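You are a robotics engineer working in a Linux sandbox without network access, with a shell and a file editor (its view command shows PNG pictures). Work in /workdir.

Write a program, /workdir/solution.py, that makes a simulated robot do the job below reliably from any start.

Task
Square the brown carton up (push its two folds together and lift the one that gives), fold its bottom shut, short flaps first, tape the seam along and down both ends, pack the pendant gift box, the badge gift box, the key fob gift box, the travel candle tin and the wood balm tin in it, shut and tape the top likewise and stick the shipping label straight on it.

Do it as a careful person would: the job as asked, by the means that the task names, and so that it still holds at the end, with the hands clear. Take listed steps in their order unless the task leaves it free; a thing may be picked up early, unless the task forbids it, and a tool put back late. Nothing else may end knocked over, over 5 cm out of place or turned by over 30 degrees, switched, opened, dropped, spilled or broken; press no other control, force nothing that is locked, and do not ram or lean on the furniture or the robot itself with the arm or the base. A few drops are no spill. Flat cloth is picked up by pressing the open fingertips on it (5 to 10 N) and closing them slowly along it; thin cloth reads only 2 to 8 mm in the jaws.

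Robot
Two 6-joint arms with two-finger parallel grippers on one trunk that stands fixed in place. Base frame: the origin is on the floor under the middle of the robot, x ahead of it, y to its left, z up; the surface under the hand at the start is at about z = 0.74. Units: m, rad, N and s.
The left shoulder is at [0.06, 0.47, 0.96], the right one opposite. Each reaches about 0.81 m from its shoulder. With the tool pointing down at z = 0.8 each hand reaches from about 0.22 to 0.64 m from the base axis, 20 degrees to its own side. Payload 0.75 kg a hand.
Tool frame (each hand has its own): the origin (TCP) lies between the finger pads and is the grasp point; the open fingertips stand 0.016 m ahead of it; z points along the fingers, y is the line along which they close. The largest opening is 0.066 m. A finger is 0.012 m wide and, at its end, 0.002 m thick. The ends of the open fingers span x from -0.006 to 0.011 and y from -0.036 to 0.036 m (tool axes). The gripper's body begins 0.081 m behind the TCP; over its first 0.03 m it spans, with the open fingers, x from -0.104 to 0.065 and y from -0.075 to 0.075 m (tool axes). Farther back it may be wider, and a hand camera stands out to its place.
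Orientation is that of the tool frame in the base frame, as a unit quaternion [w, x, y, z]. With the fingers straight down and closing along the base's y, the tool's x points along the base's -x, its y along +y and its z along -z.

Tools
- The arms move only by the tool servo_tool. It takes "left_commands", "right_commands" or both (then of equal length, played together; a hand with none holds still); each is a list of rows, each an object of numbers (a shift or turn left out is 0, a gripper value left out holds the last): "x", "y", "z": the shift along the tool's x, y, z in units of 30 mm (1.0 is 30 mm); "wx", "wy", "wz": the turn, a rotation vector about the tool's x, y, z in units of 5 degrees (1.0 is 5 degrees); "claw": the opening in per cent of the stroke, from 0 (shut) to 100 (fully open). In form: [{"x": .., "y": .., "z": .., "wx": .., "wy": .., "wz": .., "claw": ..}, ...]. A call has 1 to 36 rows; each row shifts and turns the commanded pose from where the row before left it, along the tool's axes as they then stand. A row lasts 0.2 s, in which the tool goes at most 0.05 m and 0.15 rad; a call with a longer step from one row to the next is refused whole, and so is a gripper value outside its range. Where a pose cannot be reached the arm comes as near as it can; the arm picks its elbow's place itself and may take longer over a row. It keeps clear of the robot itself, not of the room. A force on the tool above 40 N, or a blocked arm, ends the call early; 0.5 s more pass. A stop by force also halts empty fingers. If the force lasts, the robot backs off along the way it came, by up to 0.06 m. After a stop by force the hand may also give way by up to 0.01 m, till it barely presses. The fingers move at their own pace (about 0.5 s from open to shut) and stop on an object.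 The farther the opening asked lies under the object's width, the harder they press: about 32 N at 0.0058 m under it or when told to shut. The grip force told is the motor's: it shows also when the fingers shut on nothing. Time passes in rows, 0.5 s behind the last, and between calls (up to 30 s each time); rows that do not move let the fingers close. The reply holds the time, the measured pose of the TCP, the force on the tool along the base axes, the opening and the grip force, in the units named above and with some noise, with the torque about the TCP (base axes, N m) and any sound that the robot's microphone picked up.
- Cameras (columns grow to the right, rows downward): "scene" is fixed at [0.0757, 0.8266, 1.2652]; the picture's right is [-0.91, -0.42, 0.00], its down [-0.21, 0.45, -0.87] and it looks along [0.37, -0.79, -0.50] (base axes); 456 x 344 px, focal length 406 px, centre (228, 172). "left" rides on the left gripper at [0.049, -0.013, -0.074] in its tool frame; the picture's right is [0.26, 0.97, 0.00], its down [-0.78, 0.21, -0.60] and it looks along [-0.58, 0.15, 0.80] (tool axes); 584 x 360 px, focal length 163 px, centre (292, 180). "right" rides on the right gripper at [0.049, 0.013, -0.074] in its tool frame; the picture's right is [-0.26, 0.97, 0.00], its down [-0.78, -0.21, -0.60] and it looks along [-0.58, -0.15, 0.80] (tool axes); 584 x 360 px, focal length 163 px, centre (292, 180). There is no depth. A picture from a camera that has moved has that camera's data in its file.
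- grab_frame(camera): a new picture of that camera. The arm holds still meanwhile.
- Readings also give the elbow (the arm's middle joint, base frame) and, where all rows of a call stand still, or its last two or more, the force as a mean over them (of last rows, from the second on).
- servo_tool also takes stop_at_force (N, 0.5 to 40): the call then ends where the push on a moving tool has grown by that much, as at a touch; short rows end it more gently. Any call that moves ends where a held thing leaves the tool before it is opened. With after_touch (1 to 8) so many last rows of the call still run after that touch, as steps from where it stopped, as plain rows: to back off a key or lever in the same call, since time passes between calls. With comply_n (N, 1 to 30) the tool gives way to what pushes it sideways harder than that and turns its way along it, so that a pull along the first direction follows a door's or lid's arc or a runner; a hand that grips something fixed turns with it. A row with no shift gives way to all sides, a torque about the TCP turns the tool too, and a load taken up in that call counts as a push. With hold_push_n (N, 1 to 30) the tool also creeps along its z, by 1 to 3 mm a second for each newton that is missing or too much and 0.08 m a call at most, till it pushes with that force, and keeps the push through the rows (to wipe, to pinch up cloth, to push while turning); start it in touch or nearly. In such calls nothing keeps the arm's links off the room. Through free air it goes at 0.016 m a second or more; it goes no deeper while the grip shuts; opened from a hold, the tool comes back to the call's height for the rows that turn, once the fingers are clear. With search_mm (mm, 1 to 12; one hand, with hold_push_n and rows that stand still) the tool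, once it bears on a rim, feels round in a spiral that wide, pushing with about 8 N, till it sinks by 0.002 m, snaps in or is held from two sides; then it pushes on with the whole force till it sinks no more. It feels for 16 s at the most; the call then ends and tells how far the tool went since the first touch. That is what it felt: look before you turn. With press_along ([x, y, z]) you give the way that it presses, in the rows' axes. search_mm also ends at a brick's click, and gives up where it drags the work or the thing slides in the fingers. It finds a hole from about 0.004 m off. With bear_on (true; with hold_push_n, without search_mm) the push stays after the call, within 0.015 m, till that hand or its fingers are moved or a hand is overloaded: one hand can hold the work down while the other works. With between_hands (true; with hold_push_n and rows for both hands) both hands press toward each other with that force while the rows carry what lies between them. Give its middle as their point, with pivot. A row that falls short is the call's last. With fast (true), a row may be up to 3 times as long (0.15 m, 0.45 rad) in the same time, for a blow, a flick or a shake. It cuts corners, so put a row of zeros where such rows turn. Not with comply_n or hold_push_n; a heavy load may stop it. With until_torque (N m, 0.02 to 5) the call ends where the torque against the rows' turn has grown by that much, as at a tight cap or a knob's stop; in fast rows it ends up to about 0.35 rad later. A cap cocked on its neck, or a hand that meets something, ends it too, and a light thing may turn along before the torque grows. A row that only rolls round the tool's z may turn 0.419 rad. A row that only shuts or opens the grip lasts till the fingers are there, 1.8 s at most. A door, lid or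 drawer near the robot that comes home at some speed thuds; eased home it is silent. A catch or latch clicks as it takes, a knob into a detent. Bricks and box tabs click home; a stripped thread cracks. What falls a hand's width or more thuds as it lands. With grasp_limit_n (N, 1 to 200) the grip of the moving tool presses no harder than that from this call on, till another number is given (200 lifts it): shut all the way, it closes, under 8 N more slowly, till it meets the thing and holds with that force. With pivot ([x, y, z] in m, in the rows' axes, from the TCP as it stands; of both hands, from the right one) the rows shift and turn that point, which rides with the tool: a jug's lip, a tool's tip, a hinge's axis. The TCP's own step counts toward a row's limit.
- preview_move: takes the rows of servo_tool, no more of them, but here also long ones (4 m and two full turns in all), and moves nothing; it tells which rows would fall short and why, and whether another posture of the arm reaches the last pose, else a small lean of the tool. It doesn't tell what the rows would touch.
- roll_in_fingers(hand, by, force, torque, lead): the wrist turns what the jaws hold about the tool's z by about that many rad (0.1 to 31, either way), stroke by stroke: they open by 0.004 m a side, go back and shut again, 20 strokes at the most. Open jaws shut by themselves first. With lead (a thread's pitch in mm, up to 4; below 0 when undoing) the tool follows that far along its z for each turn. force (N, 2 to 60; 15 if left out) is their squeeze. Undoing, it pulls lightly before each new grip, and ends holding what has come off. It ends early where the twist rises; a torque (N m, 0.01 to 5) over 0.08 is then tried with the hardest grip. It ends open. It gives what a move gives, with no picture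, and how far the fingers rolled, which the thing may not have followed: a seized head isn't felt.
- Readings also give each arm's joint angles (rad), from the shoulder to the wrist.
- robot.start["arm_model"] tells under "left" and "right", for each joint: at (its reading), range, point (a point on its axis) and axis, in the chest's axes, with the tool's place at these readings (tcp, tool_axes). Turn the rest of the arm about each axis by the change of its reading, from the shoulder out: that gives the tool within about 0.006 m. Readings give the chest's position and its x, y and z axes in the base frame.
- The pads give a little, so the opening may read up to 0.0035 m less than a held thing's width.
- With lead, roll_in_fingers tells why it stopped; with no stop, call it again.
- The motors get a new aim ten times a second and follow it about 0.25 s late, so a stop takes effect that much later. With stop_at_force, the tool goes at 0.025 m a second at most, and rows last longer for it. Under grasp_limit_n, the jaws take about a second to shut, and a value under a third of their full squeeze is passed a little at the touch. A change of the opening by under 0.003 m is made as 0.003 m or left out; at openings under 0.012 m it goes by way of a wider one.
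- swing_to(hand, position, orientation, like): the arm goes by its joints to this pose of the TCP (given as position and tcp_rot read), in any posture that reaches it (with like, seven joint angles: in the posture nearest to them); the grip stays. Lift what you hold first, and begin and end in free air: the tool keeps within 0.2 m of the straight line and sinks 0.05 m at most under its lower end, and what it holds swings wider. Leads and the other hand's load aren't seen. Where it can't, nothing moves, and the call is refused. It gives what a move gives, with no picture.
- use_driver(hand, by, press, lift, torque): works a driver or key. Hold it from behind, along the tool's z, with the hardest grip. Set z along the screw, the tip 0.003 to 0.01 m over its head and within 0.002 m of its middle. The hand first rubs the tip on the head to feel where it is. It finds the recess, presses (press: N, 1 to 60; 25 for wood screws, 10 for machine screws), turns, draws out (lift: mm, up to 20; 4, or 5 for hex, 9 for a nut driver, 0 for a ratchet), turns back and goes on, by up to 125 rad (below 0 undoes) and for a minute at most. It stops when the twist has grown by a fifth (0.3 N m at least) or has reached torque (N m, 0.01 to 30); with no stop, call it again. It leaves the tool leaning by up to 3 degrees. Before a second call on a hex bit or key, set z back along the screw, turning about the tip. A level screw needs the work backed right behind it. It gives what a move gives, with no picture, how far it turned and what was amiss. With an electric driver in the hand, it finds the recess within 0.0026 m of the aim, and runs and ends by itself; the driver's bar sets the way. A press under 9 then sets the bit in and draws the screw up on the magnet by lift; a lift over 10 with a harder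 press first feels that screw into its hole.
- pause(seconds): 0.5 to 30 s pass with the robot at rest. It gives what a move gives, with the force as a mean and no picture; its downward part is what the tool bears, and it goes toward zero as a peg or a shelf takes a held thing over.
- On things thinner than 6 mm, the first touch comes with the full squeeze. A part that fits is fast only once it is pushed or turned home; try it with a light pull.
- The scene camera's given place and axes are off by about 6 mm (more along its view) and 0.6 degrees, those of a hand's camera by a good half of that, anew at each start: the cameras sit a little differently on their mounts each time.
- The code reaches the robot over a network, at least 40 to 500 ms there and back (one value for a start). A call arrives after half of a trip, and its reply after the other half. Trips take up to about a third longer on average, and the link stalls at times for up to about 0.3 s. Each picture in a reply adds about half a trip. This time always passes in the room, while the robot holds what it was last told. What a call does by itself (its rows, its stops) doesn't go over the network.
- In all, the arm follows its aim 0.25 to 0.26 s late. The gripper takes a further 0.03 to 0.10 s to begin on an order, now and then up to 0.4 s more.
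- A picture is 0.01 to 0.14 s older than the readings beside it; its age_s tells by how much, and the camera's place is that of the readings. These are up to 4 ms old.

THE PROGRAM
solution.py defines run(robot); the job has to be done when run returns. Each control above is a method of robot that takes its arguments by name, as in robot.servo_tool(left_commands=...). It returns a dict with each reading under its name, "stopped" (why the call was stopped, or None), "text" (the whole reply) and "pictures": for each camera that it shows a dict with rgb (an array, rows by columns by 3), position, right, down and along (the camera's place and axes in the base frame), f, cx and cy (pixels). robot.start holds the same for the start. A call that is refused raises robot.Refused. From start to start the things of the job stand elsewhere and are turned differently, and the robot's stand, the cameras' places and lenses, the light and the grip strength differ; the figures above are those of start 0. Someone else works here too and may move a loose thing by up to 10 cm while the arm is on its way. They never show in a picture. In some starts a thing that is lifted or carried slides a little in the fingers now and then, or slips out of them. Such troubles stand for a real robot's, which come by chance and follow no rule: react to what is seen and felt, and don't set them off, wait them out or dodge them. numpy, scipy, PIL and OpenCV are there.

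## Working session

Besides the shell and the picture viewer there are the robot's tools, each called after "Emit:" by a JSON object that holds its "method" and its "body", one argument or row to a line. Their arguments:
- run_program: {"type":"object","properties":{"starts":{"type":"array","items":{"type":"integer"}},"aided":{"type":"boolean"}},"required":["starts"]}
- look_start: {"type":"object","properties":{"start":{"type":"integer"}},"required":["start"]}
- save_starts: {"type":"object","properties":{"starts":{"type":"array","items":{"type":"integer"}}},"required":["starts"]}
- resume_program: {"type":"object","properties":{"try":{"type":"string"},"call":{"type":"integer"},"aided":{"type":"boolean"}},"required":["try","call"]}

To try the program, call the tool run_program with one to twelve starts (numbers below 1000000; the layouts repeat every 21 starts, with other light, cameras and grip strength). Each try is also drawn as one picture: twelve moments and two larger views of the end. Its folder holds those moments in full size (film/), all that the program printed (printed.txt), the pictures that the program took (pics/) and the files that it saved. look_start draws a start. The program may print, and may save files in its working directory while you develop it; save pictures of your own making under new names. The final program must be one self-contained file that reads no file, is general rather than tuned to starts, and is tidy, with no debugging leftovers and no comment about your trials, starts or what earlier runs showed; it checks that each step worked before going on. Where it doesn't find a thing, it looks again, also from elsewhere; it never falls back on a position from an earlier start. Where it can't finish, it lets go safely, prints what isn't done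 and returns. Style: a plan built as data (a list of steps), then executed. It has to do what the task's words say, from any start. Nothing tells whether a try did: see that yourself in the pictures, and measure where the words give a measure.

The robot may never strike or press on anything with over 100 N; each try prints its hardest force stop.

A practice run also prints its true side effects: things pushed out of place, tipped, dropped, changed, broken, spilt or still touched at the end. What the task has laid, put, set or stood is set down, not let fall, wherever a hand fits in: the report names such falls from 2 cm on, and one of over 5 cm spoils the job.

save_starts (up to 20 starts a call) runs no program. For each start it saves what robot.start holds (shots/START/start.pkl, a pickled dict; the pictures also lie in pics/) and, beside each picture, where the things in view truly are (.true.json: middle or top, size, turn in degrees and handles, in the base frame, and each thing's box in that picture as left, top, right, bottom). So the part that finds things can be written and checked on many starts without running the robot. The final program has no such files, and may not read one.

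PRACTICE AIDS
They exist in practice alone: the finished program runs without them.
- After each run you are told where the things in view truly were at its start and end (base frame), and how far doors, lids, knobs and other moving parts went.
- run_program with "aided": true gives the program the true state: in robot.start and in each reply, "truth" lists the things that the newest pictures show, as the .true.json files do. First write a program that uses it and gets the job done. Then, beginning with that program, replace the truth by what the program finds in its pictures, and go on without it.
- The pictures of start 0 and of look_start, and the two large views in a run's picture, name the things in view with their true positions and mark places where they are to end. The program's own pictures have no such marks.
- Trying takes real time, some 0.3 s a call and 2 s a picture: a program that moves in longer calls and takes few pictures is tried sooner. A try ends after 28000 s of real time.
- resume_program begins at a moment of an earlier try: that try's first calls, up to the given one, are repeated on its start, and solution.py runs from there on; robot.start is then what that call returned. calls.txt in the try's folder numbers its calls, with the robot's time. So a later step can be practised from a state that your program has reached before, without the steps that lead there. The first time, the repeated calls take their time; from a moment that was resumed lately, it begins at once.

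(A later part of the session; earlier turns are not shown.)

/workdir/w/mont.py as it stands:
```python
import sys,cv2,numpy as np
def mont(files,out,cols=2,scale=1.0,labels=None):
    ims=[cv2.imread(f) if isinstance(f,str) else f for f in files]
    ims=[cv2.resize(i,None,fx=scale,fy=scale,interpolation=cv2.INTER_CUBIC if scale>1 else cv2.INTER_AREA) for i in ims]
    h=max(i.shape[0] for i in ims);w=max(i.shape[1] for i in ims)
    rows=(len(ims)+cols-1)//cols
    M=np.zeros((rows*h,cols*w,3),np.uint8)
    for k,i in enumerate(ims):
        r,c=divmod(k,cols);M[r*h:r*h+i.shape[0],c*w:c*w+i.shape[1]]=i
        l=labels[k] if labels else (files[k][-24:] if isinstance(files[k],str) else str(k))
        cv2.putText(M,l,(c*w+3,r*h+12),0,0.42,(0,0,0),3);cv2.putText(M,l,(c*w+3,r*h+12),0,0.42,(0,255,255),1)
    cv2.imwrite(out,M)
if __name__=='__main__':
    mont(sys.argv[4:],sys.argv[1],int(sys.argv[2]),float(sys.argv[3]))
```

Emit:
{"method": "run_program", "body": {
  "starts": [63,64,65,66,67,70,75,79,84,85,86,87]
}}

```text
start 63: the program ran to its end; ended at 1096 s after 688 calls; force stops 0; side effects: none; picture: runs/110_start63/film.png
truly, at the start (base frame, m): brown carton middle [0.369, 0.123, 0.742], turned -97.0 degrees; pendant gift box middle [0.305, 0.301, 0.753], turned -88.0 degrees; brown carton inside top [0.325, 0.128, 0.818], turned -97.0 degrees; badge gift box middle [0.337, 0.39, 0.756], turned -115.0 degrees; key fob gift box middle [0.374, 0.298, 0.751], turned -90.0 degrees; travel candle tin middle [0.453, 0.42, 0.759], turned -74.0 degrees; wood balm tin middle [0.322, -0.409, 0.752], turned -76.0 degrees; shipping label middle [0.559, 0.384, 0.815], turned -76.0 degrees; brown carton back bottom flap middle [0.262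, -0.015, 0.751], turned to 0.0 degrees (shut 90.0, open 0.0); brown carton back wall middle [0.35, -0.026, 0.751], turned to 178.0 degrees (shut 90.0, open 0.0); brown carton front bottom flap middle [0.281, 0.133, 0.742], turned to 0.0 degrees (shut 90.0, open 0.0); brown carton left bottom flap middle [0.289, 0.168, 0.748], turned to 0.0 degrees (shut 90.0, open 0.0); brown carton back top flap middle [0.439, -0.037, 0.751], turned to 0.0 degrees (shut 90.0, open 0.0); brown carton left wall middle [0.373, 0.157, 0.748], turned to 2.0 degrees (shut 90.0, open 0.0); brown carton front top flap middle [0.457, 0.112, 0.742], turned to 0.0 degrees (shut 90.0, open 0.0); brown carton left top flap middle [0.457, 0.147, 0.748], turned to 0.0 degrees (shut 90.0, open 0.0)
truly, at the end (base frame, m): brown carton middle [0.459, -0.031, 0.792], turned -44.0 degrees; shipping label middle [0.433, -0.065, 0.845], turned -133.0 degrees; red tape gun middle [0.449, -0.277, 0.769], turned 4.0 degrees; brown carton back top flap middle [0.384, -0.119, 0.843], turned to 90.4 degrees (shut 90.0, open 0.0); brown carton back wall middle [0.358, -0.147, 0.792], turned to 92.5 degrees (shut 90.0, open 0.0); brown carton right top flap middle [0.461, -0.141, 0.834], turned to 98.3 degrees (shut 90.0, open 0.0); label feeder middle [0.584, 0.39, 0.777], turned -76.0 degrees; brown carton right wall middle [0.489, -0.166, 0.792], turned to 87.5 degrees (shut 90.0, open 0.0); brown carton front top flap middle [0.433, -0.059, 0.843], turned to 90.5 degrees (shut 90.0, open 0.0); brown carton left top flap middle [0.356, -0.037, 0.834], turned to 97.9 degrees (shut 90.0, open 0.0)
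truly, parts that move: brown carton back bottom flap turns from 90 (shut) to 0 (open) degrees: 0 at the start, 0 to 90.5 on the way, 90 at the end; brown carton back wall turns from 90 (shut) to 0 (open) degrees: 178 at the start, 45 to 178 on the way, 92.5 at the end; brown carton front bottom flap turns from 90 (shut) to 0 (open) degrees: 0 at the start, 0 to 90.5 on the way, 90.2 at the end; brown carton left bottom flap turns from 90 (shut) to 0 (open) degrees: 0 at the start, 0 to 172 on the way, 93.7 at the end; brown carton back top flap turns from 90 (shut) to 0 (open) degrees: 0 at the start, -82 to 90.6 on the way, 90.4 at the end; brown carton left wall turns from 90 (shut) to 0 (open) degrees: 2 at the start, 2 to 135 on the way, 87.5 at the end; brown carton front top flap turns from 90 (shut) to 0 (open) degrees: 0 at the start, -76 to 90.5 on the way, 90.5 at the end; brown carton left top flap turns from 90 (shut) to 0 (open) degrees: 0 at the start, 0 to 172 on the way, 97.9 at the end
The carton is packed, taped and labelled.

start 64: the program ran to its end; ended at 1151 s after 719 calls; force stops 0; side effects: none; picture: runs/110_start64/film.png
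truly, at the start (base frame, m): brown carton middle [0.396, 0.104, 0.742], turned -77.0 degrees; pendant gift box middle [0.313, 0.293, 0.753], turned -87.0 degrees; brown carton inside top [0.353, 0.094, 0.818], turned -77.0 degrees; badge gift box middle [0.294, 0.399, 0.756], turned -114.0 degrees; key fob gift box middle [0.428, 0.289, 0.751], turned -84.0 degrees; travel candle tin middle [0.387, 0.386, 0.759], turned -90.0 degrees; wood balm tin middle [0.414, -0.441, 0.752], turned -93.0 degrees; shipping label middle [0.516, 0.389, 0.815], turned -98.0 degrees; brown carton back bottom flap middle [0.345, -0.062, 0.751], turned to 0.0 degrees (shut 90.0, open 0.0); brown carton front bottom flap middle [0.31, 0.084, 0.742], turned to 0.0 degrees (shut 90.0, open 0.0); brown carton left bottom flap middle [0.306, 0.119, 0.748], turned to 0.0 degrees (shut 90.0, open 0.0); brown carton back wall middle [0.431, -0.041, 0.751], turned to 178.0 degrees (shut 90.0, open 0.0); brown carton left wall middle [0.388, 0.139, 0.748], turned to 2.0 degrees (shut 90.0, open 0.0); label feeder middle [0.542, 0.386, 0.777], turned -98.0 degrees; brown carton back top flap middle [0.518, -0.021, 0.751], turned to 0.0 degrees (shut 90.0, open 0.0); brown carton front top flap middle [0.483, 0.125, 0.742], turned to 0.0 degrees (shut 90.0, open 0.0)
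truly, at the end (base frame, m): brown carton middle [0.456, -0.027, 0.792], turned -43.0 degrees; shipping label middle [0.427, -0.066, 0.845], turned -132.0 degrees; red tape gun middle [0.451, -0.285, 0.769], turned 6.0 degrees; label feeder middle [0.542, 0.386, 0.777], turned -98.0 degrees; brown carton back wall middle [0.356, -0.144, 0.792], turned to 92.6 degrees (shut 90.0, open 0.0); brown carton back top flap middle [0.382, -0.116, 0.843], turned to 90.3 degrees (shut 90.0, open 0.0); brown carton right wall middle [0.488, -0.162, 0.792], turned to 87.4 degrees (shut 90.0, open 0.0); brown carton front top flap middle [0.43, -0.055, 0.843], turned to 90.5 degrees (shut 90.0, open 0.0); brown carton left top flap middle [0.353, -0.034, 0.834], turned to 98.3 degrees (shut 90.0, open 0.0)
truly, parts that move: brown carton back bottom flap turns from 90 (shut) to 0 (open) degrees: 0 at the start, 0 to 90.5 on the way, 90 at the end; brown carton front bottom flap turns from 90 (shut) to 0 (open) degrees: 0 at the start, 0 to 90.5 on the way, 90.2 at the end; brown carton left bottom flap turns from 90 (shut) to 0 (open) degrees: 0 at the start, 0 to 172 on the way, 93.8 at the end; brown carton back wall turns from 90 (shut) to 0 (open) degrees: 178 at the start, 45 to 178 on the way, 92.6 at the end; brown carton left wall turns from 90 (shut) to 0 (open) degrees: 2 at the start, 2 to 135 on the way, 87.4 at the end; brown carton back top flap turns from 90 (shut) to 0 (open) degrees: 0 at the start, -81.4 to 90.5 on the way, 90.3 at the end; brown carton front top flap turns from 90 (shut) to 0 (open) degrees: 0 at the start, -74.1 to 90.5 on the way, 90.5 at the end; brown carton left top flap turns from 90 (shut) to 0 (open) degrees: 0 at the start, 0 to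 172 on the way, 98.3 at the end
The carton is packed, taped and labelled.

start 65: the program ran to its end; ended at 1094 s after 701 calls; force stops 0; side effects: none; picture: runs/110_start65/film.png
truly, at the start (base frame, m): brown carton middle [0.48, 0.103, 0.742], turned -115.0 degrees; pendant gift box middle [0.355, 0.309, 0.753], turned -100.0 degrees; brown carton inside top [0.44, 0.122, 0.818], turned -115.0 degrees; badge gift box middle [0.441, 0.414, 0.756], turned -115.0 degrees; key fob gift box middle [0.484, 0.3, 0.751], turned -106.0 degrees; travel candle tin middle [0.577, 0.385, 0.759], turned -77.0 degrees; shipping label middle [0.675, 0.254, 0.815], turned -87.0 degrees; brown carton back bottom flap middle [0.336, 0.005, 0.751], turned to 0.0 degrees (shut 90.0, open 0.0); brown carton right bottom flap middle [0.324, -0.028, 0.744], turned to -0.0 degrees (shut 90.0, open 0.0); brown carton back wall middle [0.416, -0.033, 0.751], turned to 178.0 degrees (shut 90.0, open 0.0); brown carton left bottom flap middle [0.419, 0.171, 0.748], turned to 0.0 degrees (shut 90.0, open 0.0); brown carton back top flap middle [0.496, -0.071, 0.751], turned to 0.0 degrees (shut 90.0, open 0.0); brown carton front bottom flap middle [0.4, 0.141, 0.742], turned to 0.0 degrees (shut 90.0, open 0.0); brown carton left wall middle [0.496, 0.135, 0.748], turned to 2.0 degrees (shut 90.0, open 0.0); brown carton front top flap middle [0.561, 0.065, 0.742], turned to 0.0 degrees (shut 90.0, open 0.0); brown carton left top flap middle [0.572, 0.098, 0.748], turned to 0.0 degrees (shut 90.0, open 0.0)
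truly, at the end (base frame, m): brown carton middle [0.453, -0.033, 0.792], turned -43.0 degrees; shipping label middle [0.426, -0.069, 0.845], turned -132.0 degrees; red tape gun middle [0.51, -0.275, 0.769], turned 8.0 degrees; brown carton back top flap middle [0.38, -0.122, 0.843], turned to 90.3 degrees (shut 90.0, open 0.0); brown carton back wall middle [0.354, -0.15, 0.792], turned to 92.4 degrees (shut 90.0, open 0.0); brown carton right top flap middle [0.457, -0.143, 0.835], turned to 96.1 degrees (shut 90.0, open 0.0); brown carton right wall middle [0.486, -0.167, 0.792], turned to 87.6 degrees (shut 90.0, open 0.0); brown carton front top flap middle [0.427, -0.061, 0.843], turned to 90.4 degrees (shut 90.0, open 0.0); brown carton left top flap middle [0.35, -0.041, 0.836], turned to 95.4 degrees (shut 90.0, open 0.0)
truly, parts that move: brown carton back bottom flap turns from 90 (shut) to 0 (open) degrees: 0 at the start, 0 to 90.5 on the way, 90.3 at the end; brown carton right bottom flap turns from 90 (shut) to 0 (open) degrees: -0 at the start, -0 to 172 on the way, 94.4 at the end; brown carton back wall turns from 90 (shut) to 0 (open) degrees: 178 at the start, 45 to 178 on the way, 92.4 at the end; brown carton left bottom flap turns from 90 (shut) to 0 (open) degrees: 0 at the start, 0 to 172 on the way, 92.5 at the end; brown carton back top flap turns from 90 (shut) to 0 (open) degrees: 0 at the start, -77.7 to 90.5 on the way, 90.3 at the end; brown carton front bottom flap turns from 90 (shut) to 0 (open) degrees: 0 at the start, 0 to 90.5 on the way, 90.2 at the end; brown carton left wall turns from 90 (shut) to 0 (open) degrees: 2 at the start, 2 to 135 on the way, 87.6 at the end; brown carton front top flap turns from 90 (shut) to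 0 (open) degrees: 0 at the start, -77.4 to 90.5 on the way, 90.4 at the end
The carton is packed, taped and labelled.

start 66: the program ran to its end; ended at 1093 s after 706 calls; force stops 0; side effects: none; picture: runs/110_start66/film.png
truly, at the start (base frame, m): brown carton middle [0.391, 0.121, 0.742], turned -74.0 degrees; pendant gift box middle [0.346, 0.309, 0.753], turned -72.0 degrees; brown carton inside top [0.349, 0.109, 0.818], turned -74.0 degrees; badge gift box middle [0.292, 0.403, 0.756], turned -103.0 degrees; key fob gift box middle [0.441, 0.336, 0.751], turned -98.0 degrees; travel candle tin middle [0.418, 0.423, 0.759], turned -100.0 degrees; wood balm tin middle [0.551, -0.4, 0.752], turned -93.0 degrees; shipping label middle [0.555, 0.34, 0.815], turned -60.0 degrees; brown carton back bottom flap middle [0.348, -0.047, 0.751], turned to 0.0 degrees (shut 90.0, open 0.0); brown carton back wall middle [0.433, -0.023, 0.751], turned to 178.0 degrees (shut 90.0, open 0.0); brown carton front bottom flap middle [0.306, 0.097, 0.742], turned to 0.0 degrees (shut 90.0, open 0.0); brown carton left bottom flap middle [0.3, 0.131, 0.748], turned to 0.0 degrees (shut 90.0, open 0.0); brown carton back top flap middle [0.518, 0.002, 0.751], turned to 0.0 degrees (shut 90.0, open 0.0); label feeder middle [0.577, 0.353, 0.777], turned -60.0 degrees; brown carton left wall middle [0.382, 0.155, 0.748], turned to 2.0 degrees (shut 90.0, open 0.0); brown carton front top flap middle [0.477, 0.146, 0.742], turned to 0.0 degrees (shut 90.0, open 0.0)
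truly, at the end (base frame, m): brown carton middle [0.452, -0.028, 0.792], turned -41.0 degrees; shipping label middle [0.429, -0.062, 0.845], turned -130.0 degrees; red tape gun middle [0.455, -0.278, 0.769], turned 6.0 degrees; brown carton back top flap middle [0.381, -0.118, 0.843], turned to 90.4 degrees (shut 90.0, open 0.0); brown carton back wall middle [0.355, -0.147, 0.792], turned to 92.6 degrees (shut 90.0, open 0.0); label feeder middle [0.577, 0.353, 0.777], turned -60.0 degrees; brown carton right top flap middle [0.458, -0.137, 0.835], turned to 96.7 degrees (shut 90.0, open 0.0); brown carton right wall middle [0.488, -0.161, 0.792], turned to 87.4 degrees (shut 90.0, open 0.0); brown carton front top flap middle [0.427, -0.056, 0.843], turned to 90.4 degrees (shut 90.0, open 0.0); brown carton left top flap middle [0.349, -0.037, 0.836], turned to 95.2 degrees (shut 90.0, open 0.0)
truly, parts that move: brown carton back bottom flap turns from 90 (shut) to 0 (open) degrees: 0 at the start, 0 to 90.5 on the way, 90.2 at the end; brown carton back wall turns from 90 (shut) to 0 (open) degrees: 178 at the start, 45 to 178 on the way, 92.6 at the end; brown carton front bottom flap turns from 90 (shut) to 0 (open) degrees: 0 at the start, 0 to 90.5 on the way, 90.2 at the end; brown carton left bottom flap turns from 90 (shut) to 0 (open) degrees: 0 at the start, 0 to 172 on the way, 90.7 at the end; brown carton back top flap turns from 90 (shut) to 0 (open) degrees: 0 at the start, -81.3 to 90.6 on the way, 90.4 at the end; brown carton left wall turns from 90 (shut) to 0 (open) degrees: 2 at the start, 2 to 135 on the way, 87.4 at the end; brown carton front top flap turns from 90 (shut) to 0 (open) degrees: 0 at the start, -76.6 to 90.5 on the way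, 90.4 at the end; brown carton left top flap turns from 90 (shut) to 0 (open) degrees: 0 at the start, 0 to 172 on the way, 95.2 at the end
Could not pack the badge gift box: the badge gift box has been moved.
The carton is packed, taped and labelled.

start 67: the program ran to its end; ended at 1127 s after 792 calls; force stops 0; side effects: none; picture: runs/110_start67/film.png
truly, at the start (base frame, m): brown carton middle [0.425, 0.105, 0.742], turned -90.0 degrees; pendant gift box middle [0.31, 0.295, 0.753], turned -86.0 degrees; brown carton inside top [0.38, 0.105, 0.818], turned -90.0 degrees; badge gift box middle [0.315, 0.39, 0.756], turned -96.0 degrees; key fob gift box middle [0.395, 0.3, 0.751], turned -93.0 degrees; travel candle tin middle [0.405, 0.4, 0.759], turned -90.0 degrees; wood balm tin middle [0.435, -0.39, 0.752], turned -90.0 degrees; shipping label middle [0.54, 0.34, 0.815], turned -90.0 degrees; brown carton back bottom flap middle [0.336, -0.045, 0.751], turned to 0.0 degrees (shut 90.0, open 0.0); brown carton back wall middle [0.425, -0.045, 0.751], turned to 178.0 degrees (shut 90.0, open 0.0); brown carton front bottom flap middle [0.336, 0.105, 0.742], turned to 0.0 degrees (shut 90.0, open 0.0); brown carton left bottom flap middle [0.34, 0.14, 0.748], turned to 0.0 degrees (shut 90.0, open 0.0); label feeder middle [0.566, 0.34, 0.777], turned -90.0 degrees; brown carton left wall middle [0.425, 0.14, 0.748], turned to 2.0 degrees (shut 90.0, open 0.0); brown carton back top flap middle [0.514, -0.045, 0.751], turned to 0.0 degrees (shut 90.0, open 0.0); brown carton front top flap middle [0.514, 0.105, 0.742], turned to 0.0 degrees (shut 90.0, open 0.0)
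truly, at the end (base frame, m): brown carton middle [0.464, -0.036, 0.792], turned -43.0 degrees; shipping label middle [0.44, -0.067, 0.845], turned -132.0 degrees; label feeder middle [0.566, 0.34, 0.777], turned -90.0 degrees; brown carton back top flap middle [0.39, -0.125, 0.843], turned to 90.2 degrees (shut 90.0, open 0.0); brown carton back wall middle [0.364, -0.153, 0.792], turned to 92.5 degrees (shut 90.0, open 0.0); red tape gun middle [0.6, -0.543, 0.769], turned 82.0 degrees; brown carton front top flap middle [0.438, -0.064, 0.843], turned to 90.5 degrees (shut 90.0, open 0.0); brown carton left top flap middle [0.361, -0.043, 0.834], turned to 97.0 degrees (shut 90.0, open 0.0)
truly, parts that move: brown carton back bottom flap turns from 90 (shut) to 0 (open) degrees: 0 at the start, 0 to 90.5 on the way, 90.2 at the end; brown carton back wall turns from 90 (shut) to 0 (open) degrees: 178 at the start, 45 to 178 on the way, 92.5 at the end; brown carton front bottom flap turns from 90 (shut) to 0 (open) degrees: 0 at the start, 0 to 90.5 on the way, 90.1 at the end; brown carton left bottom flap turns from 90 (shut) to 0 (open) degrees: 0 at the start, 0 to 172 on the way, 92 at the end; brown carton left wall turns from 90 (shut) to 0 (open) degrees: 2 at the start, 2 to 135 on the way, 87.5 at the end; brown carton back top flap turns from 90 (shut) to 0 (open) degrees: 0 at the start, -81.9 to 90.5 on the way, 90.2 at the end; brown carton front top flap turns from 90 (shut) to 0 (open) degrees: 0 at the start, -76.4 to 90.5 on the way, 90.5 at the end; brown carton left top flap turns from 90 (shut) to 0 (open) degrees: 0 at the start, 0 to 172 on the way, 97 at the end
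Could not tape the top: the tape gun is not in the hand as it should be.
The carton is packed, taped and labelled.

start 70: the program ran to its end; ended at 1273 s after 756 calls; force stops 0; side effects: none; picture: runs/110_start70/film.png
truly, at the start (base frame, m): brown carton middle [0.425, 0.105, 0.742], turned -90.0 degrees; pendant gift box middle [0.31, 0.295, 0.753], turned -86.0 degrees; brown carton inside top [0.38, 0.105, 0.818], turned -90.0 degrees; badge gift box middle [0.315, 0.39, 0.756], turned -96.0 degrees; key fob gift box middle [0.395, 0.3, 0.751], turned -93.0 degrees; travel candle tin middle [0.405, 0.4, 0.759], turned -90.0 degrees; wood balm tin middle [0.435, -0.39, 0.752], turned -90.0 degrees; shipping label middle [0.54, 0.34, 0.815], turned -90.0 degrees; brown carton back bottom flap middle [0.336, -0.045, 0.751], turned to 0.0 degrees (shut 90.0, open 0.0); brown carton back wall middle [0.425, -0.045, 0.751], turned to 178.0 degrees (shut 90.0, open 0.0); brown carton front bottom flap middle [0.336, 0.105, 0.742], turned to 0.0 degrees (shut 90.0, open 0.0); brown carton left bottom flap middle [0.34, 0.14, 0.748], turned to 0.0 degrees (shut 90.0, open 0.0); brown carton back top flap middle [0.514, -0.045, 0.751], turned to 0.0 degrees (shut 90.0, open 0.0); brown carton left wall middle [0.425, 0.14, 0.748], turned to 2.0 degrees (shut 90.0, open 0.0); brown carton front top flap middle [0.514, 0.105, 0.742], turned to 0.0 degrees (shut 90.0, open 0.0); label feeder middle [0.566, 0.34, 0.777], turned -90.0 degrees
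truly, at the end (base frame, m): brown carton middle [0.463, -0.035, 0.792], turned -43.0 degrees; shipping label middle [0.437, -0.068, 0.845], turned -133.0 degrees; red tape gun middle [0.452, -0.284, 0.769], turned 5.0 degrees; brown carton back top flap middle [0.388, -0.124, 0.843], turned to 90.3 degrees (shut 90.0, open 0.0); label feeder middle [0.566, 0.34, 0.777], turned -90.0 degrees; brown carton back wall middle [0.362, -0.152, 0.792], turned to 92.5 degrees (shut 90.0, open 0.0); brown carton right top flap middle [0.465, -0.145, 0.835], turned to 96.6 degrees (shut 90.0, open 0.0); brown carton front top flap middle [0.437, -0.063, 0.843], turned to 90.5 degrees (shut 90.0, open 0.0); brown carton left top flap middle [0.36, -0.042, 0.834], turned to 97.3 degrees (shut 90.0, open 0.0)
truly, parts that move: brown carton back bottom flap turns from 90 (shut) to 0 (open) degrees: 0 at the start, 0 to 90.5 on the way, 90.2 at the end; brown carton back wall turns from 90 (shut) to 0 (open) degrees: 178 at the start, 45 to 178 on the way, 92.5 at the end; brown carton front bottom flap turns from 90 (shut) to 0 (open) degrees: 0 at the start, 0 to 90.5 on the way, 90.2 at the end; brown carton left bottom flap turns from 90 (shut) to 0 (open) degrees: 0 at the start, 0 to 172 on the way, 94.8 at the end; brown carton back top flap turns from 90 (shut) to 0 (open) degrees: 0 at the start, -79.2 to 90.5 on the way, 90.3 at the end; brown carton left wall turns from 90 (shut) to 0 (open) degrees: 2 at the start, 2 to 135 on the way, 87.5 at the end; brown carton front top flap turns from 90 (shut) to 0 (open) degrees: 0 at the start, -78.4 to 90.5 on the way, 90.5 at the end; brown carton left top flap turns from 90 (shut) to 0 (open) degrees: 0 at the start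, 0 to 172 on the way, 97.3 at the end
Could not pack the key fob gift box: the key fob gift box has been moved.
Could not pack the travel candle tin: the travel candle tin has slipped from the hand.
The carton is packed, taped and labelled.

start 75: the program ran to its end; ended at 1241 s after 718 calls; force stops 0; side effects: none; picture: runs/110_start75/film.png
truly, at the start (base frame, m): brown carton middle [0.425, 0.105, 0.742], turned -90.0 degrees; pendant gift box middle [0.31, 0.295, 0.753], turned -86.0 degrees; brown carton inside top [0.38, 0.105, 0.818], turned -90.0 degrees; badge gift box middle [0.315, 0.39, 0.756], turned -96.0 degrees; key fob gift box middle [0.395, 0.3, 0.751], turned -93.0 degrees; travel candle tin middle [0.405, 0.4, 0.759], turned -90.0 degrees; wood balm tin middle [0.435, -0.39, 0.752], turned -90.0 degrees; shipping label middle [0.54, 0.34, 0.815], turned -90.0 degrees; brown carton back bottom flap middle [0.336, -0.045, 0.751], turned to 0.0 degrees (shut 90.0, open 0.0); brown carton front bottom flap middle [0.336, 0.105, 0.742], turned to 0.0 degrees (shut 90.0, open 0.0); brown carton back wall middle [0.425, -0.045, 0.751], turned to 178.0 degrees (shut 90.0, open 0.0); brown carton left bottom flap middle [0.34, 0.14, 0.748], turned to 0.0 degrees (shut 90.0, open 0.0); brown carton left wall middle [0.425, 0.14, 0.748], turned to 2.0 degrees (shut 90.0, open 0.0); brown carton back top flap middle [0.514, -0.045, 0.751], turned to 0.0 degrees (shut 90.0, open 0.0); brown carton front top flap middle [0.514, 0.105, 0.742], turned to 0.0 degrees (shut 90.0, open 0.0); brown carton left top flap middle [0.51, 0.14, 0.748], turned to 0.0 degrees (shut 90.0, open 0.0)
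truly, at the end (base frame, m): brown carton middle [0.455, -0.026, 0.792], turned -43.0 degrees; shipping label middle [0.424, -0.064, 0.845], turned -132.0 degrees; red tape gun middle [0.451, -0.281, 0.769], turned 5.0 degrees; label feeder middle [0.566, 0.34, 0.777], turned -90.0 degrees; brown carton back top flap middle [0.381, -0.115, 0.843], turned to 90.4 degrees (shut 90.0, open 0.0); brown carton back wall middle [0.355, -0.143, 0.792], turned to 92.4 degrees (shut 90.0, open 0.0); brown carton right top flap middle [0.459, -0.135, 0.833], turned to 98.8 degrees (shut 90.0, open 0.0); brown carton right wall middle [0.487, -0.16, 0.792], turned to 87.6 degrees (shut 90.0, open 0.0); brown carton front top flap middle [0.429, -0.054, 0.843], turned to 90.5 degrees (shut 90.0, open 0.0); brown carton left top flap middle [0.351, -0.033, 0.833], turned to 98.6 degrees (shut 90.0, open 0.0)
truly, parts that move: brown carton back bottom flap turns from 90 (shut) to 0 (open) degrees: 0 at the start, 0 to 90.5 on the way, 90 at the end; brown carton front bottom flap turns from 90 (shut) to 0 (open) degrees: 0 at the start, 0 to 90.5 on the way, 90.1 at the end; brown carton back wall turns from 90 (shut) to 0 (open) degrees: 178 at the start, 45 to 178 on the way, 92.4 at the end; brown carton left bottom flap turns from 90 (shut) to 0 (open) degrees: 0 at the start, 0 to 172 on the way, 92.5 at the end; brown carton left wall turns from 90 (shut) to 0 (open) degrees: 2 at the start, 2 to 135 on the way, 87.6 at the end; brown carton back top flap turns from 90 (shut) to 0 (open) degrees: 0 at the start, -80.2 to 90.6 on the way, 90.4 at the end; brown carton front top flap turns from 90 (shut) to 0 (open) degrees: 0 at the start, -79.3 to 90.6 on the way, 90.5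 at the end; brown carton left top flap turns from 90 (shut) to 0 (open) degrees: 0 at the start, 0 to 172 on the way, 98.6 at the end
The carton is packed, taped and labelled.

start 79: the program ran to its end; ended at 1103 s after 698 calls; force stops 0; side effects: none; picture: runs/110_start79/film.png
truly, at the start (base frame, m): brown carton middle [0.425, 0.105, 0.742], turned -90.0 degrees; pendant gift box middle [0.31, 0.295, 0.753], turned -86.0 degrees; brown carton inside top [0.38, 0.105, 0.818], turned -90.0 degrees; badge gift box middle [0.315, 0.39, 0.756], turned -96.0 degrees; key fob gift box middle [0.395, 0.3, 0.751], turned -93.0 degrees; travel candle tin middle [0.405, 0.4, 0.759], turned -90.0 degrees; wood balm tin middle [0.435, -0.39, 0.752], turned -90.0 degrees; shipping label middle [0.54, 0.34, 0.815], turned -90.0 degrees; brown carton back bottom flap middle [0.336, -0.045, 0.751], turned to 0.0 degrees (shut 90.0, open 0.0); brown carton front bottom flap middle [0.336, 0.105, 0.742], turned to 0.0 degrees (shut 90.0, open 0.0); brown carton back wall middle [0.425, -0.045, 0.751], turned to 178.0 degrees (shut 90.0, open 0.0); brown carton left bottom flap middle [0.34, 0.14, 0.748], turned to 0.0 degrees (shut 90.0, open 0.0); brown carton left wall middle [0.425, 0.14, 0.748], turned to 2.0 degrees (shut 90.0, open 0.0); brown carton back top flap middle [0.514, -0.045, 0.751], turned to 0.0 degrees (shut 90.0, open 0.0); brown carton front top flap middle [0.514, 0.105, 0.742], turned to 0.0 degrees (shut 90.0, open 0.0); brown carton left top flap middle [0.51, 0.14, 0.748], turned to 0.0 degrees (shut 90.0, open 0.0)
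truly, at the end (base frame, m): brown carton middle [0.461, -0.021, 0.792], turned -44.0 degrees; shipping label middle [0.432, -0.057, 0.845], turned -133.0 degrees; red tape gun middle [0.46, -0.281, 0.769], turned 5.0 degrees; label feeder middle [0.566, 0.34, 0.777], turned -90.0 degrees; brown carton back top flap middle [0.385, -0.108, 0.843], turned to 90.3 degrees (shut 90.0, open 0.0); brown carton back wall middle [0.358, -0.136, 0.792], turned to 92.5 degrees (shut 90.0, open 0.0); brown carton right wall middle [0.489, -0.157, 0.792], turned to 87.5 degrees (shut 90.0, open 0.0); brown carton back bottom flap middle [0.385, -0.108, 0.742], turned to 90.0 degrees (shut 90.0, open 0.0); brown carton front top flap middle [0.434, -0.049, 0.843], turned to 90.5 degrees (shut 90.0, open 0.0); brown carton left top flap middle [0.357, -0.026, 0.834], turned to 97.7 degrees (shut 90.0, open 0.0)
truly, parts that move: brown carton back bottom flap turns from 90 (shut) to 0 (open) degrees: 0 at the start, 0 to 90.5 on the way, 90 at the end; brown carton front bottom flap turns from 90 (shut) to 0 (open) degrees: 0 at the start, 0 to 90.5 on the way, 90.2 at the end; brown carton back wall turns from 90 (shut) to 0 (open) degrees: 178 at the start, 45 to 178 on the way, 92.5 at the end; brown carton left bottom flap turns from 90 (shut) to 0 (open) degrees: 0 at the start, 0 to 172 on the way, 93.6 at the end; brown carton left wall turns from 90 (shut) to 0 (open) degrees: 2 at the start, 2 to 135 on the way, 87.5 at the end; brown carton back top flap turns from 90 (shut) to 0 (open) degrees: 0 at the start, -78.2 to 90.5 on the way, 90.3 at the end; brown carton front top flap turns from 90 (shut) to 0 (open) degrees: 0 at the start, -81.2 to 90.5 on the way,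 90.5 at the end; brown carton left top flap turns from 90 (shut) to 0 (open) degrees: 0 at the start, 0 to 172 on the way, 97.7 at the end
The carton is packed, taped and labelled.

start 84: the program ran to its end; ended at 1161 s after 755 calls; force stops 0; side effects: none; picture: runs/110_start84/film.png
truly, at the start (base frame, m): brown carton middle [0.369, 0.123, 0.742], turned -97.0 degrees; pendant gift box middle [0.305, 0.301, 0.753], turned -88.0 degrees; brown carton inside top [0.325, 0.128, 0.818], turned -97.0 degrees; badge gift box middle [0.337, 0.39, 0.756], turned -115.0 degrees; key fob gift box middle [0.374, 0.298, 0.751], turned -90.0 degrees; travel candle tin middle [0.453, 0.42, 0.759], turned -74.0 degrees; wood balm tin middle [0.322, -0.409, 0.752], turned -76.0 degrees; shipping label middle [0.559, 0.384, 0.815], turned -76.0 degrees; brown carton back bottom flap middle [0.262, -0.015, 0.751], turned to 0.0 degrees (shut 90.0, open 0.0); brown carton back wall middle [0.35, -0.026, 0.751], turned to 178.0 degrees (shut 90.0, open 0.0); brown carton front bottom flap middle [0.281, 0.133, 0.742], turned to 0.0 degrees (shut 90.0, open 0.0); brown carton back top flap middle [0.439, -0.037, 0.751], turned to 0.0 degrees (shut 90.0, open 0.0); brown carton left bottom flap middle [0.289, 0.168, 0.748], turned to 0.0 degrees (shut 90.0, open 0.0); brown carton left wall middle [0.373, 0.157, 0.748], turned to 2.0 degrees (shut 90.0, open 0.0); brown carton front top flap middle [0.457, 0.112, 0.742], turned to 0.0 degrees (shut 90.0, open 0.0); brown carton left top flap middle [0.457, 0.147, 0.748], turned to 0.0 degrees (shut 90.0, open 0.0)
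truly, at the end (base frame, m): brown carton middle [0.465, -0.025, 0.792], turned -45.0 degrees; shipping label middle [0.437, -0.058, 0.845], turned -133.0 degrees; red tape gun middle [0.453, -0.28, 0.769], turned 4.0 degrees; brown carton back top flap middle [0.389, -0.111, 0.843], turned to 90.3 degrees (shut 90.0, open 0.0); brown carton back wall middle [0.362, -0.138, 0.792], turned to 92.6 degrees (shut 90.0, open 0.0); label feeder middle [0.584, 0.39, 0.777], turned -76.0 degrees; brown carton right wall middle [0.493, -0.16, 0.792], turned to 87.4 degrees (shut 90.0, open 0.0); brown carton front top flap middle [0.439, -0.052, 0.843], turned to 90.5 degrees (shut 90.0, open 0.0); brown carton left top flap middle [0.362, -0.028, 0.834], turned to 97.5 degrees (shut 90.0, open 0.0)
truly, parts that move: brown carton back bottom flap turns from 90 (shut) to 0 (open) degrees: 0 at the start, 0 to 90.5 on the way, 90 at the end; brown carton back wall turns from 90 (shut) to 0 (open) degrees: 178 at the start, 45 to 178 on the way, 92.6 at the end; brown carton front bottom flap turns from 90 (shut) to 0 (open) degrees: 0 at the start, 0 to 90.5 on the way, 90.2 at the end; brown carton back top flap turns from 90 (shut) to 0 (open) degrees: 0 at the start, -84.1 to 90.5 on the way, 90.3 at the end; brown carton left bottom flap turns from 90 (shut) to 0 (open) degrees: 0 at the start, 0 to 172 on the way, 93 at the end; brown carton left wall turns from 90 (shut) to 0 (open) degrees: 2 at the start, 2 to 135 on the way, 87.4 at the end; brown carton front top flap turns from 90 (shut) to 0 (open) degrees: 0 at the start, -74.5 to 90.5 on the way, 90.5 at the end; brown carton left top flap turns from 90 (shut) to 0 (open) degrees: 0 at the start, 0 to 172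 on the way, 97.5 at the end
The carton is packed, taped and labelled.

start 85: the program ran to its end; ended at 1091 s after 707 calls; force stops 0; side effects: none; picture: runs/110_start85/film.png
truly, at the start (base frame, m): brown carton middle [0.396, 0.104, 0.742], turned -77.0 degrees; pendant gift box middle [0.313, 0.293, 0.753], turned -87.0 degrees; brown carton inside top [0.353, 0.094, 0.818], turned -77.0 degrees; badge gift box middle [0.294, 0.399, 0.756], turned -114.0 degrees; key fob gift box middle [0.428, 0.289, 0.751], turned -84.0 degrees; travel candle tin middle [0.387, 0.386, 0.759], turned -90.0 degrees; wood balm tin middle [0.414, -0.441, 0.752], turned -93.0 degrees; shipping label middle [0.516, 0.389, 0.815], turned -98.0 degrees; brown carton back bottom flap middle [0.345, -0.062, 0.751], turned to 0.0 degrees (shut 90.0, open 0.0); brown carton back wall middle [0.431, -0.041, 0.751], turned to 178.0 degrees (shut 90.0, open 0.0); brown carton front bottom flap middle [0.31, 0.084, 0.742], turned to 0.0 degrees (shut 90.0, open 0.0); label feeder middle [0.542, 0.386, 0.777], turned -98.0 degrees; brown carton left bottom flap middle [0.306, 0.119, 0.748], turned to 0.0 degrees (shut 90.0, open 0.0); brown carton back top flap middle [0.518, -0.021, 0.751], turned to 0.0 degrees (shut 90.0, open 0.0); brown carton left wall middle [0.388, 0.139, 0.748], turned to 2.0 degrees (shut 90.0, open 0.0); brown carton front top flap middle [0.483, 0.125, 0.742], turned to 0.0 degrees (shut 90.0, open 0.0)
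truly, at the end (base frame, m): brown carton middle [0.457, -0.026, 0.792], turned -43.0 degrees; shipping label middle [0.43, -0.063, 0.845], turned -132.0 degrees; red tape gun middle [0.45, -0.279, 0.769], turned 6.0 degrees; label feeder middle [0.542, 0.386, 0.777], turned -98.0 degrees; brown carton back wall middle [0.357, -0.142, 0.792], turned to 92.6 degrees (shut 90.0, open 0.0); brown carton back top flap middle [0.383, -0.114, 0.843], turned to 90.3 degrees (shut 90.0, open 0.0); brown carton right wall middle [0.489, -0.16, 0.792], turned to 87.4 degrees (shut 90.0, open 0.0); brown carton front top flap middle [0.431, -0.054, 0.843], turned to 90.5 degrees (shut 90.0, open 0.0); brown carton left top flap middle [0.354, -0.032, 0.834], turned to 97.6 degrees (shut 90.0, open 0.0)
truly, parts that move: brown carton back bottom flap turns from 90 (shut) to 0 (open) degrees: 0 at the start, 0 to 90.5 on the way, 90.3 at the end; brown carton back wall turns from 90 (shut) to 0 (open) degrees: 178 at the start, 45 to 178 on the way, 92.6 at the end; brown carton front bottom flap turns from 90 (shut) to 0 (open) degrees: 0 at the start, 0 to 90.5 on the way, 90.3 at the end; brown carton left bottom flap turns from 90 (shut) to 0 (open) degrees: 0 at the start, 0 to 172 on the way, 94.2 at the end; brown carton back top flap turns from 90 (shut) to 0 (open) degrees: 0 at the start, -78.2 to 90.5 on the way, 90.3 at the end; brown carton left wall turns from 90 (shut) to 0 (open) degrees: 2 at the start, 2 to 135 on the way, 87.4 at the end; brown carton front top flap turns from 90 (shut) to 0 (open) degrees: 0 at the start, -75.8 to 90.5 on the way, 90.5 at the end; brown carton left top flap turns from 90 (shut) to 0 (open) degrees: 0 at the start, 0 to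 172 on the way, 97.6 at the end
The carton is packed, taped and labelled.

start 86: the program ran to its end; ended at 1106 s after 764 calls; force stops 0; side effects: none; picture: runs/110_start86/film.png
truly, at the start (base frame, m): brown carton middle [0.48, 0.103, 0.742], turned -115.0 degrees; pendant gift box middle [0.355, 0.309, 0.753], turned -100.0 degrees; brown carton inside top [0.44, 0.122, 0.818], turned -115.0 degrees; badge gift box middle [0.441, 0.414, 0.756], turned -115.0 degrees; key fob gift box middle [0.484, 0.3, 0.751], turned -106.0 degrees; travel candle tin middle [0.577, 0.385, 0.759], turned -77.0 degrees; wood balm tin middle [0.595, -0.412, 0.752], turned -123.0 degrees; shipping label middle [0.675, 0.254, 0.815], turned -87.0 degrees; brown carton left bottom flap middle [0.419, 0.171, 0.748], turned to 0.0 degrees (shut 90.0, open 0.0); brown carton back bottom flap middle [0.336, 0.005, 0.751], turned to 0.0 degrees (shut 90.0, open 0.0); brown carton right bottom flap middle [0.324, -0.028, 0.744], turned to -0.0 degrees (shut 90.0, open 0.0); brown carton front bottom flap middle [0.4, 0.141, 0.742], turned to 0.0 degrees (shut 90.0, open 0.0); brown carton left wall middle [0.496, 0.135, 0.748], turned to 2.0 degrees (shut 90.0, open 0.0); brown carton back wall middle [0.416, -0.033, 0.751], turned to 178.0 degrees (shut 90.0, open 0.0); brown carton back top flap middle [0.496, -0.071, 0.751], turned to 0.0 degrees (shut 90.0, open 0.0); brown carton left top flap middle [0.572, 0.098, 0.748], turned to 0.0 degrees (shut 90.0, open 0.0)
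truly, at the end (base frame, m): brown carton middle [0.453, -0.031, 0.792], turned -45.0 degrees; shipping label middle [0.423, -0.066, 0.845], turned -134.0 degrees; red tape gun middle [0.5, -0.278, 0.769], turned 6.0 degrees; brown carton back top flap middle [0.377, -0.117, 0.843], turned to 90.4 degrees (shut 90.0, open 0.0); brown carton back wall middle [0.35, -0.145, 0.792], turned to 92.6 degrees (shut 90.0, open 0.0); brown carton right top flap middle [0.453, -0.141, 0.833], turned to 98.6 degrees (shut 90.0, open 0.0); brown carton right wall middle [0.481, -0.166, 0.792], turned to 87.4 degrees (shut 90.0, open 0.0); brown carton front top flap middle [0.426, -0.058, 0.843], turned to 90.5 degrees (shut 90.0, open 0.0); brown carton left top flap middle [0.35, -0.034, 0.834], turned to 98.4 degrees (shut 90.0, open 0.0)
truly, parts that move: brown carton left bottom flap turns from 90 (shut) to 0 (open) degrees: 0 at the start, 0 to 172 on the way, 91 at the end; brown carton back bottom flap turns from 90 (shut) to 0 (open) degrees: 0 at the start, 0 to 90.5 on the way, 90 at the end; brown carton right bottom flap turns from 90 (shut) to 0 (open) degrees: -0 at the start, -0 to 172 on the way, 92.8 at the end; brown carton front bottom flap turns from 90 (shut) to 0 (open) degrees: 0 at the start, 0 to 90.5 on the way, 90.1 at the end; brown carton left wall turns from 90 (shut) to 0 (open) degrees: 2 at the start, 2 to 135 on the way, 87.4 at the end; brown carton back wall turns from 90 (shut) to 0 (open) degrees: 178 at the start, 45 to 178 on the way, 92.6 at the end; brown carton back top flap turns from 90 (shut) to 0 (open) degrees: 0 at the start, -81.7 to 90.6 on the way, 90.4 at the end; brown carton left top flap turns from 90 (shut) to 0 (open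) degrees: 0 at the start, 0 to 172 on the way, 98.4 at the end
The carton is packed, taped and labelled.

start 87: the program ran to its end; ended at 1235 s after 729 calls; force stops 1, the hardest at 40 N; side effects: none; picture: runs/110_start87/film.png
truly, at the start (base frame, m): brown carton middle [0.391, 0.121, 0.742], turned -74.0 degrees; pendant gift box middle [0.346, 0.309, 0.753], turned -72.0 degrees; brown carton inside top [0.349, 0.109, 0.818], turned -74.0 degrees; badge gift box middle [0.292, 0.403, 0.756], turned -103.0 degrees; key fob gift box middle [0.441, 0.336, 0.751], turned -98.0 degrees; travel candle tin middle [0.418, 0.423, 0.759], turned -100.0 degrees; wood balm tin middle [0.551, -0.4, 0.752], turned -93.0 degrees; shipping label middle [0.555, 0.34, 0.815], turned -60.0 degrees; brown carton back bottom flap middle [0.348, -0.047, 0.751], turned to 0.0 degrees (shut 90.0, open 0.0); brown carton front bottom flap middle [0.306, 0.097, 0.742], turned to 0.0 degrees (shut 90.0, open 0.0); brown carton left bottom flap middle [0.3, 0.131, 0.748], turned to 0.0 degrees (shut 90.0, open 0.0); brown carton back wall middle [0.433, -0.023, 0.751], turned to 178.0 degrees (shut 90.0, open 0.0); brown carton left wall middle [0.382, 0.155, 0.748], turned to 2.0 degrees (shut 90.0, open 0.0); brown carton back top flap middle [0.518, 0.002, 0.751], turned to 0.0 degrees (shut 90.0, open 0.0); brown carton front top flap middle [0.477, 0.146, 0.742], turned to 0.0 degrees (shut 90.0, open 0.0); brown carton left top flap middle [0.463, 0.179, 0.748], turned to 0.0 degrees (shut 90.0, open 0.0)
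truly, at the end (base frame, m): brown carton middle [0.451, -0.023, 0.792], turned -40.0 degrees; shipping label middle [0.424, -0.059, 0.845], turned -129.0 degrees; red tape gun middle [0.459, -0.271, 0.769], turned 8.0 degrees; brown carton back wall middle [0.357, -0.144, 0.792], turned to 92.6 degrees (shut 90.0, open 0.0); brown carton back top flap middle [0.382, -0.115, 0.843], turned to 90.3 degrees (shut 90.0, open 0.0); label feeder middle [0.577, 0.353, 0.777], turned -60.0 degrees; brown carton right wall middle [0.489, -0.156, 0.792], turned to 87.4 degrees (shut 90.0, open 0.0); brown carton back bottom flap middle [0.382, -0.115, 0.742], turned to 90.0 degrees (shut 90.0, open 0.0); brown carton front top flap middle [0.427, -0.052, 0.843], turned to 90.5 degrees (shut 90.0, open 0.0); brown carton left top flap middle [0.349, -0.035, 0.834], turned to 97.8 degrees (shut 90.0, open 0.0)
truly, parts that move: brown carton back bottom flap turns from 90 (shut) to 0 (open) degrees: 0 at the start, 0 to 90.5 on the way, 90 at the end; brown carton front bottom flap turns from 90 (shut) to 0 (open) degrees: 0 at the start, 0 to 90.6 on the way, 90.1 at the end; brown carton left bottom flap turns from 90 (shut) to 0 (open) degrees: 0 at the start, 0 to 172 on the way, 93.3 at the end; brown carton back wall turns from 90 (shut) to 0 (open) degrees: 178 at the start, 45 to 178 on the way, 92.6 at the end; brown carton left wall turns from 90 (shut) to 0 (open) degrees: 2 at the start, 2 to 135 on the way, 87.4 at the end; brown carton back top flap turns from 90 (shut) to 0 (open) degrees: 0 at the start, -80.8 to 90.6 on the way, 90.3 at the end; brown carton front top flap turns from 90 (shut) to 0 (open) degrees: 0 at the start, -78.6 to 90.5 on the way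, 90.5 at the end; brown carton left top flap turns from 90 (shut) to 0 (open) degrees: 0 at the start, 0 to 172 on the way, 97.8 at the end
The carton is packed, taped and labelled.
```

View /workdir/runs/110_start67/film.png

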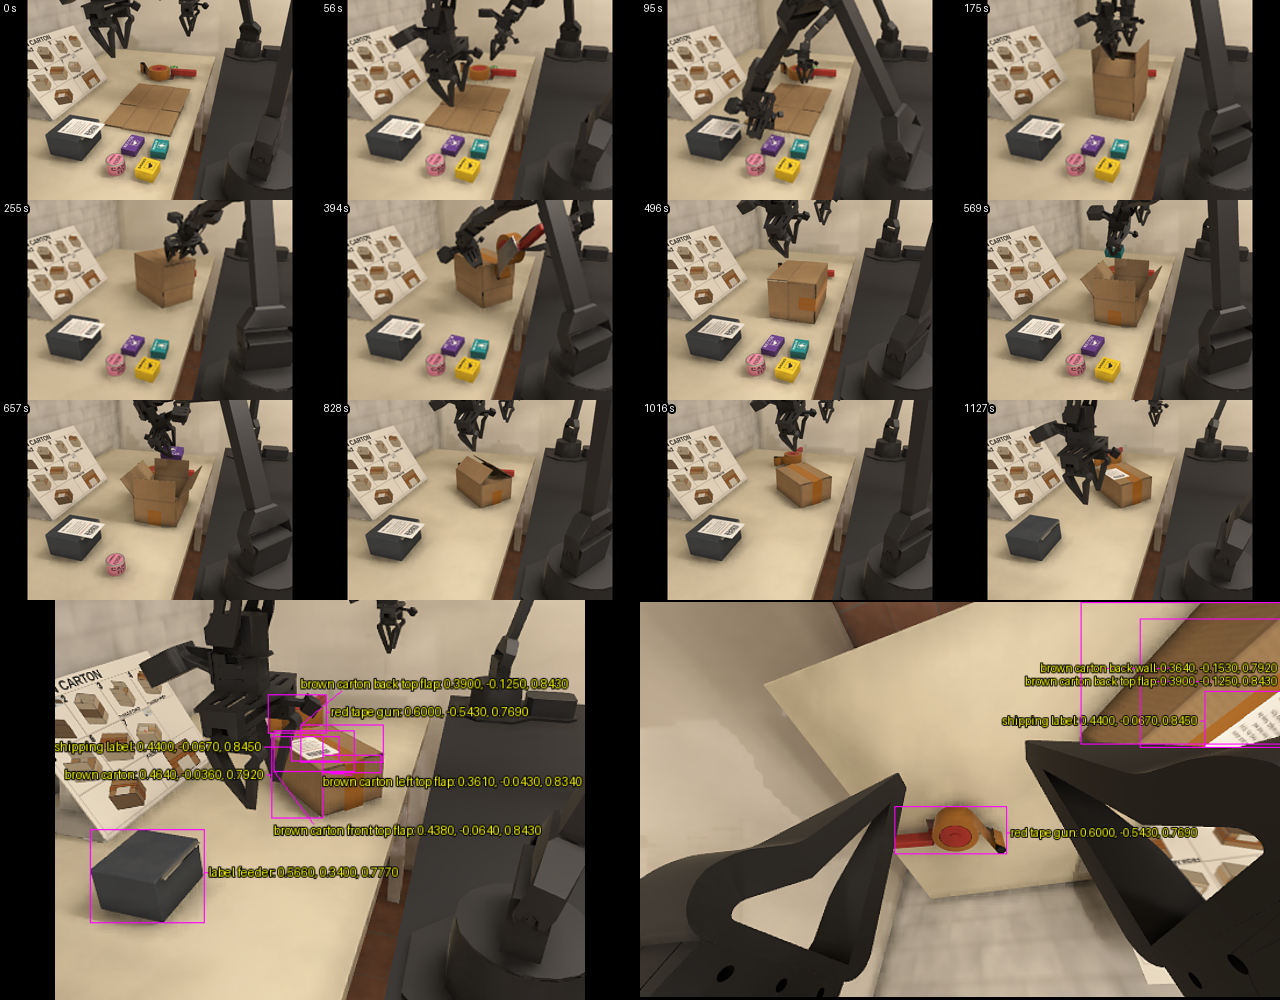

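```bash
cd /workdir; ls runs/110_start67 runs/110_start67/film; ls runs/110_start67/pics | grep png | tail -48 | tr '\n' ' '; grep -n "swing_to" runs/110_start67/calls.txt | tail -22 | tr '\n' ';'; ls runs/110_start67/pics | head
```

```text
runs/110_start67:
calls.txt
film
film.png
pics
printed.txt
solution.py

runs/110_start67/film:
00_0s.png
01_56s.png
02_95s.png
03_175s.png
04_255s.png
05_394s.png
06_496s.png
07_569s.png
08_657s.png
09_828s.png
10_1016s.png
11_1127s.png
531_right.png 536_right.png 545_left.png 546_right.png 547_scene.png 558_right.png 581_left.png 582_right.png 583_scene.png 620_left.png 621_right.png 622_scene.png 628_right.png 632_right.png 635_right.png 639_right.png 647_right.png 657_right.png 668_right.png 680_right.png 691_right.png 705_right.png 713_right.png 718_right.png 723_right.png 731_right.png 747_right.png 754_right.png 761_right.png 776_right.png 781_right.png 787_left.png 788_right.png 789_scene.png 791_left.png 792_right.png 794_left.png 795_right.png 798_left.png 802_left.png 809_right.png 810_scene.png 816_right.png 827_right.png 837_left.png 838_right.png 839_scene.png 841_right.png 1:1 2.4 s swing_to;2:2 3.8 s swing_to;110:110 180.8 s swing_to;111:111 181.7 s swing_to;524:524 768.8 s swing_to;525:525 769.6 s swing_to;728:728 1005.2 s swing_to;731:731 1008.5 s swing_to;733:733 1009.5 s swing_to;736:736 1013.4 s swing_to;751:751 1032.8 s swing_to;776:776 1075.8 s swing_to;000_left.json
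000_left.png
000_right.json
000_right.png
000_scene.json
000_scene.png
003_scene.json
003_scene.png
005_left.json
005_left.png
```

```bash
cd /workdir; P=runs/110_start67/pics; python3 w/mont.py w/a.png 3 0.85 $P/632_right.png $P/639_right.png $P/705_right.png $P/731_right.png $P/747_right.png $P/754_right.png $P/761_right.png $P/776_right.png $P/781_right.png; cat $P/781_right.json | head -40 | tr -d ' \n'; echo; sed -n 700,738p runs/110_start67/calls.txt | tr '\n' ';'
```

```text
{"position":[0.5391,-0.3158,1.0679],"right":[-0.663,0.7166,0.2166],"down":[0.1733,-0.1346,0.9757],"along":[0.7283,0.6843,-0.0349],"f":162.8,"cx":292.0,"cy":180.0,"age_s":0.025}
700 971.9 s servo_tool;701 972.8 s servo_tool;702 974.1 s servo_tool;703 975.3 s servo_tool;704 976.1 s servo_tool;705 976.2 s grab_frame;706 977.1 s servo_tool;707 977.9 s servo_tool;708 978.6 s servo_tool;709 979.6 s servo_tool;710 981.2 s servo_tool;711 982.2 s servo_tool;712 982.3 s grab_frame;713 983.2 s servo_tool;714 984.2 s servo_tool;715 985.0 s servo_tool;716 985.8 s servo_tool;717 987.0 s servo_tool;718 987.8 s servo_tool;719 988.8 s servo_tool;720 991.2 s servo_tool;721 993.2 s servo_tool;722 994.2 s servo_tool;723 995.2 s servo_tool;724 997.0 s servo_tool;725 1000.0 s servo_tool;726 1004.2 s servo_tool;727 1004.3 s grab_frame;728 1005.2 s swing_to;729 1006.8 s servo_tool;730 1007.6 s servo_tool;731 1008.5 s swing_to;732 1008.6 s grab_frame;733 1009.5 s swing_to;734 1010.9 s servo_tool;735 1011.7 s servo_tool;736 1013.4 s swing_to;737 1015.8 s servo_tool;738 1015.9 s grab_frame;
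```

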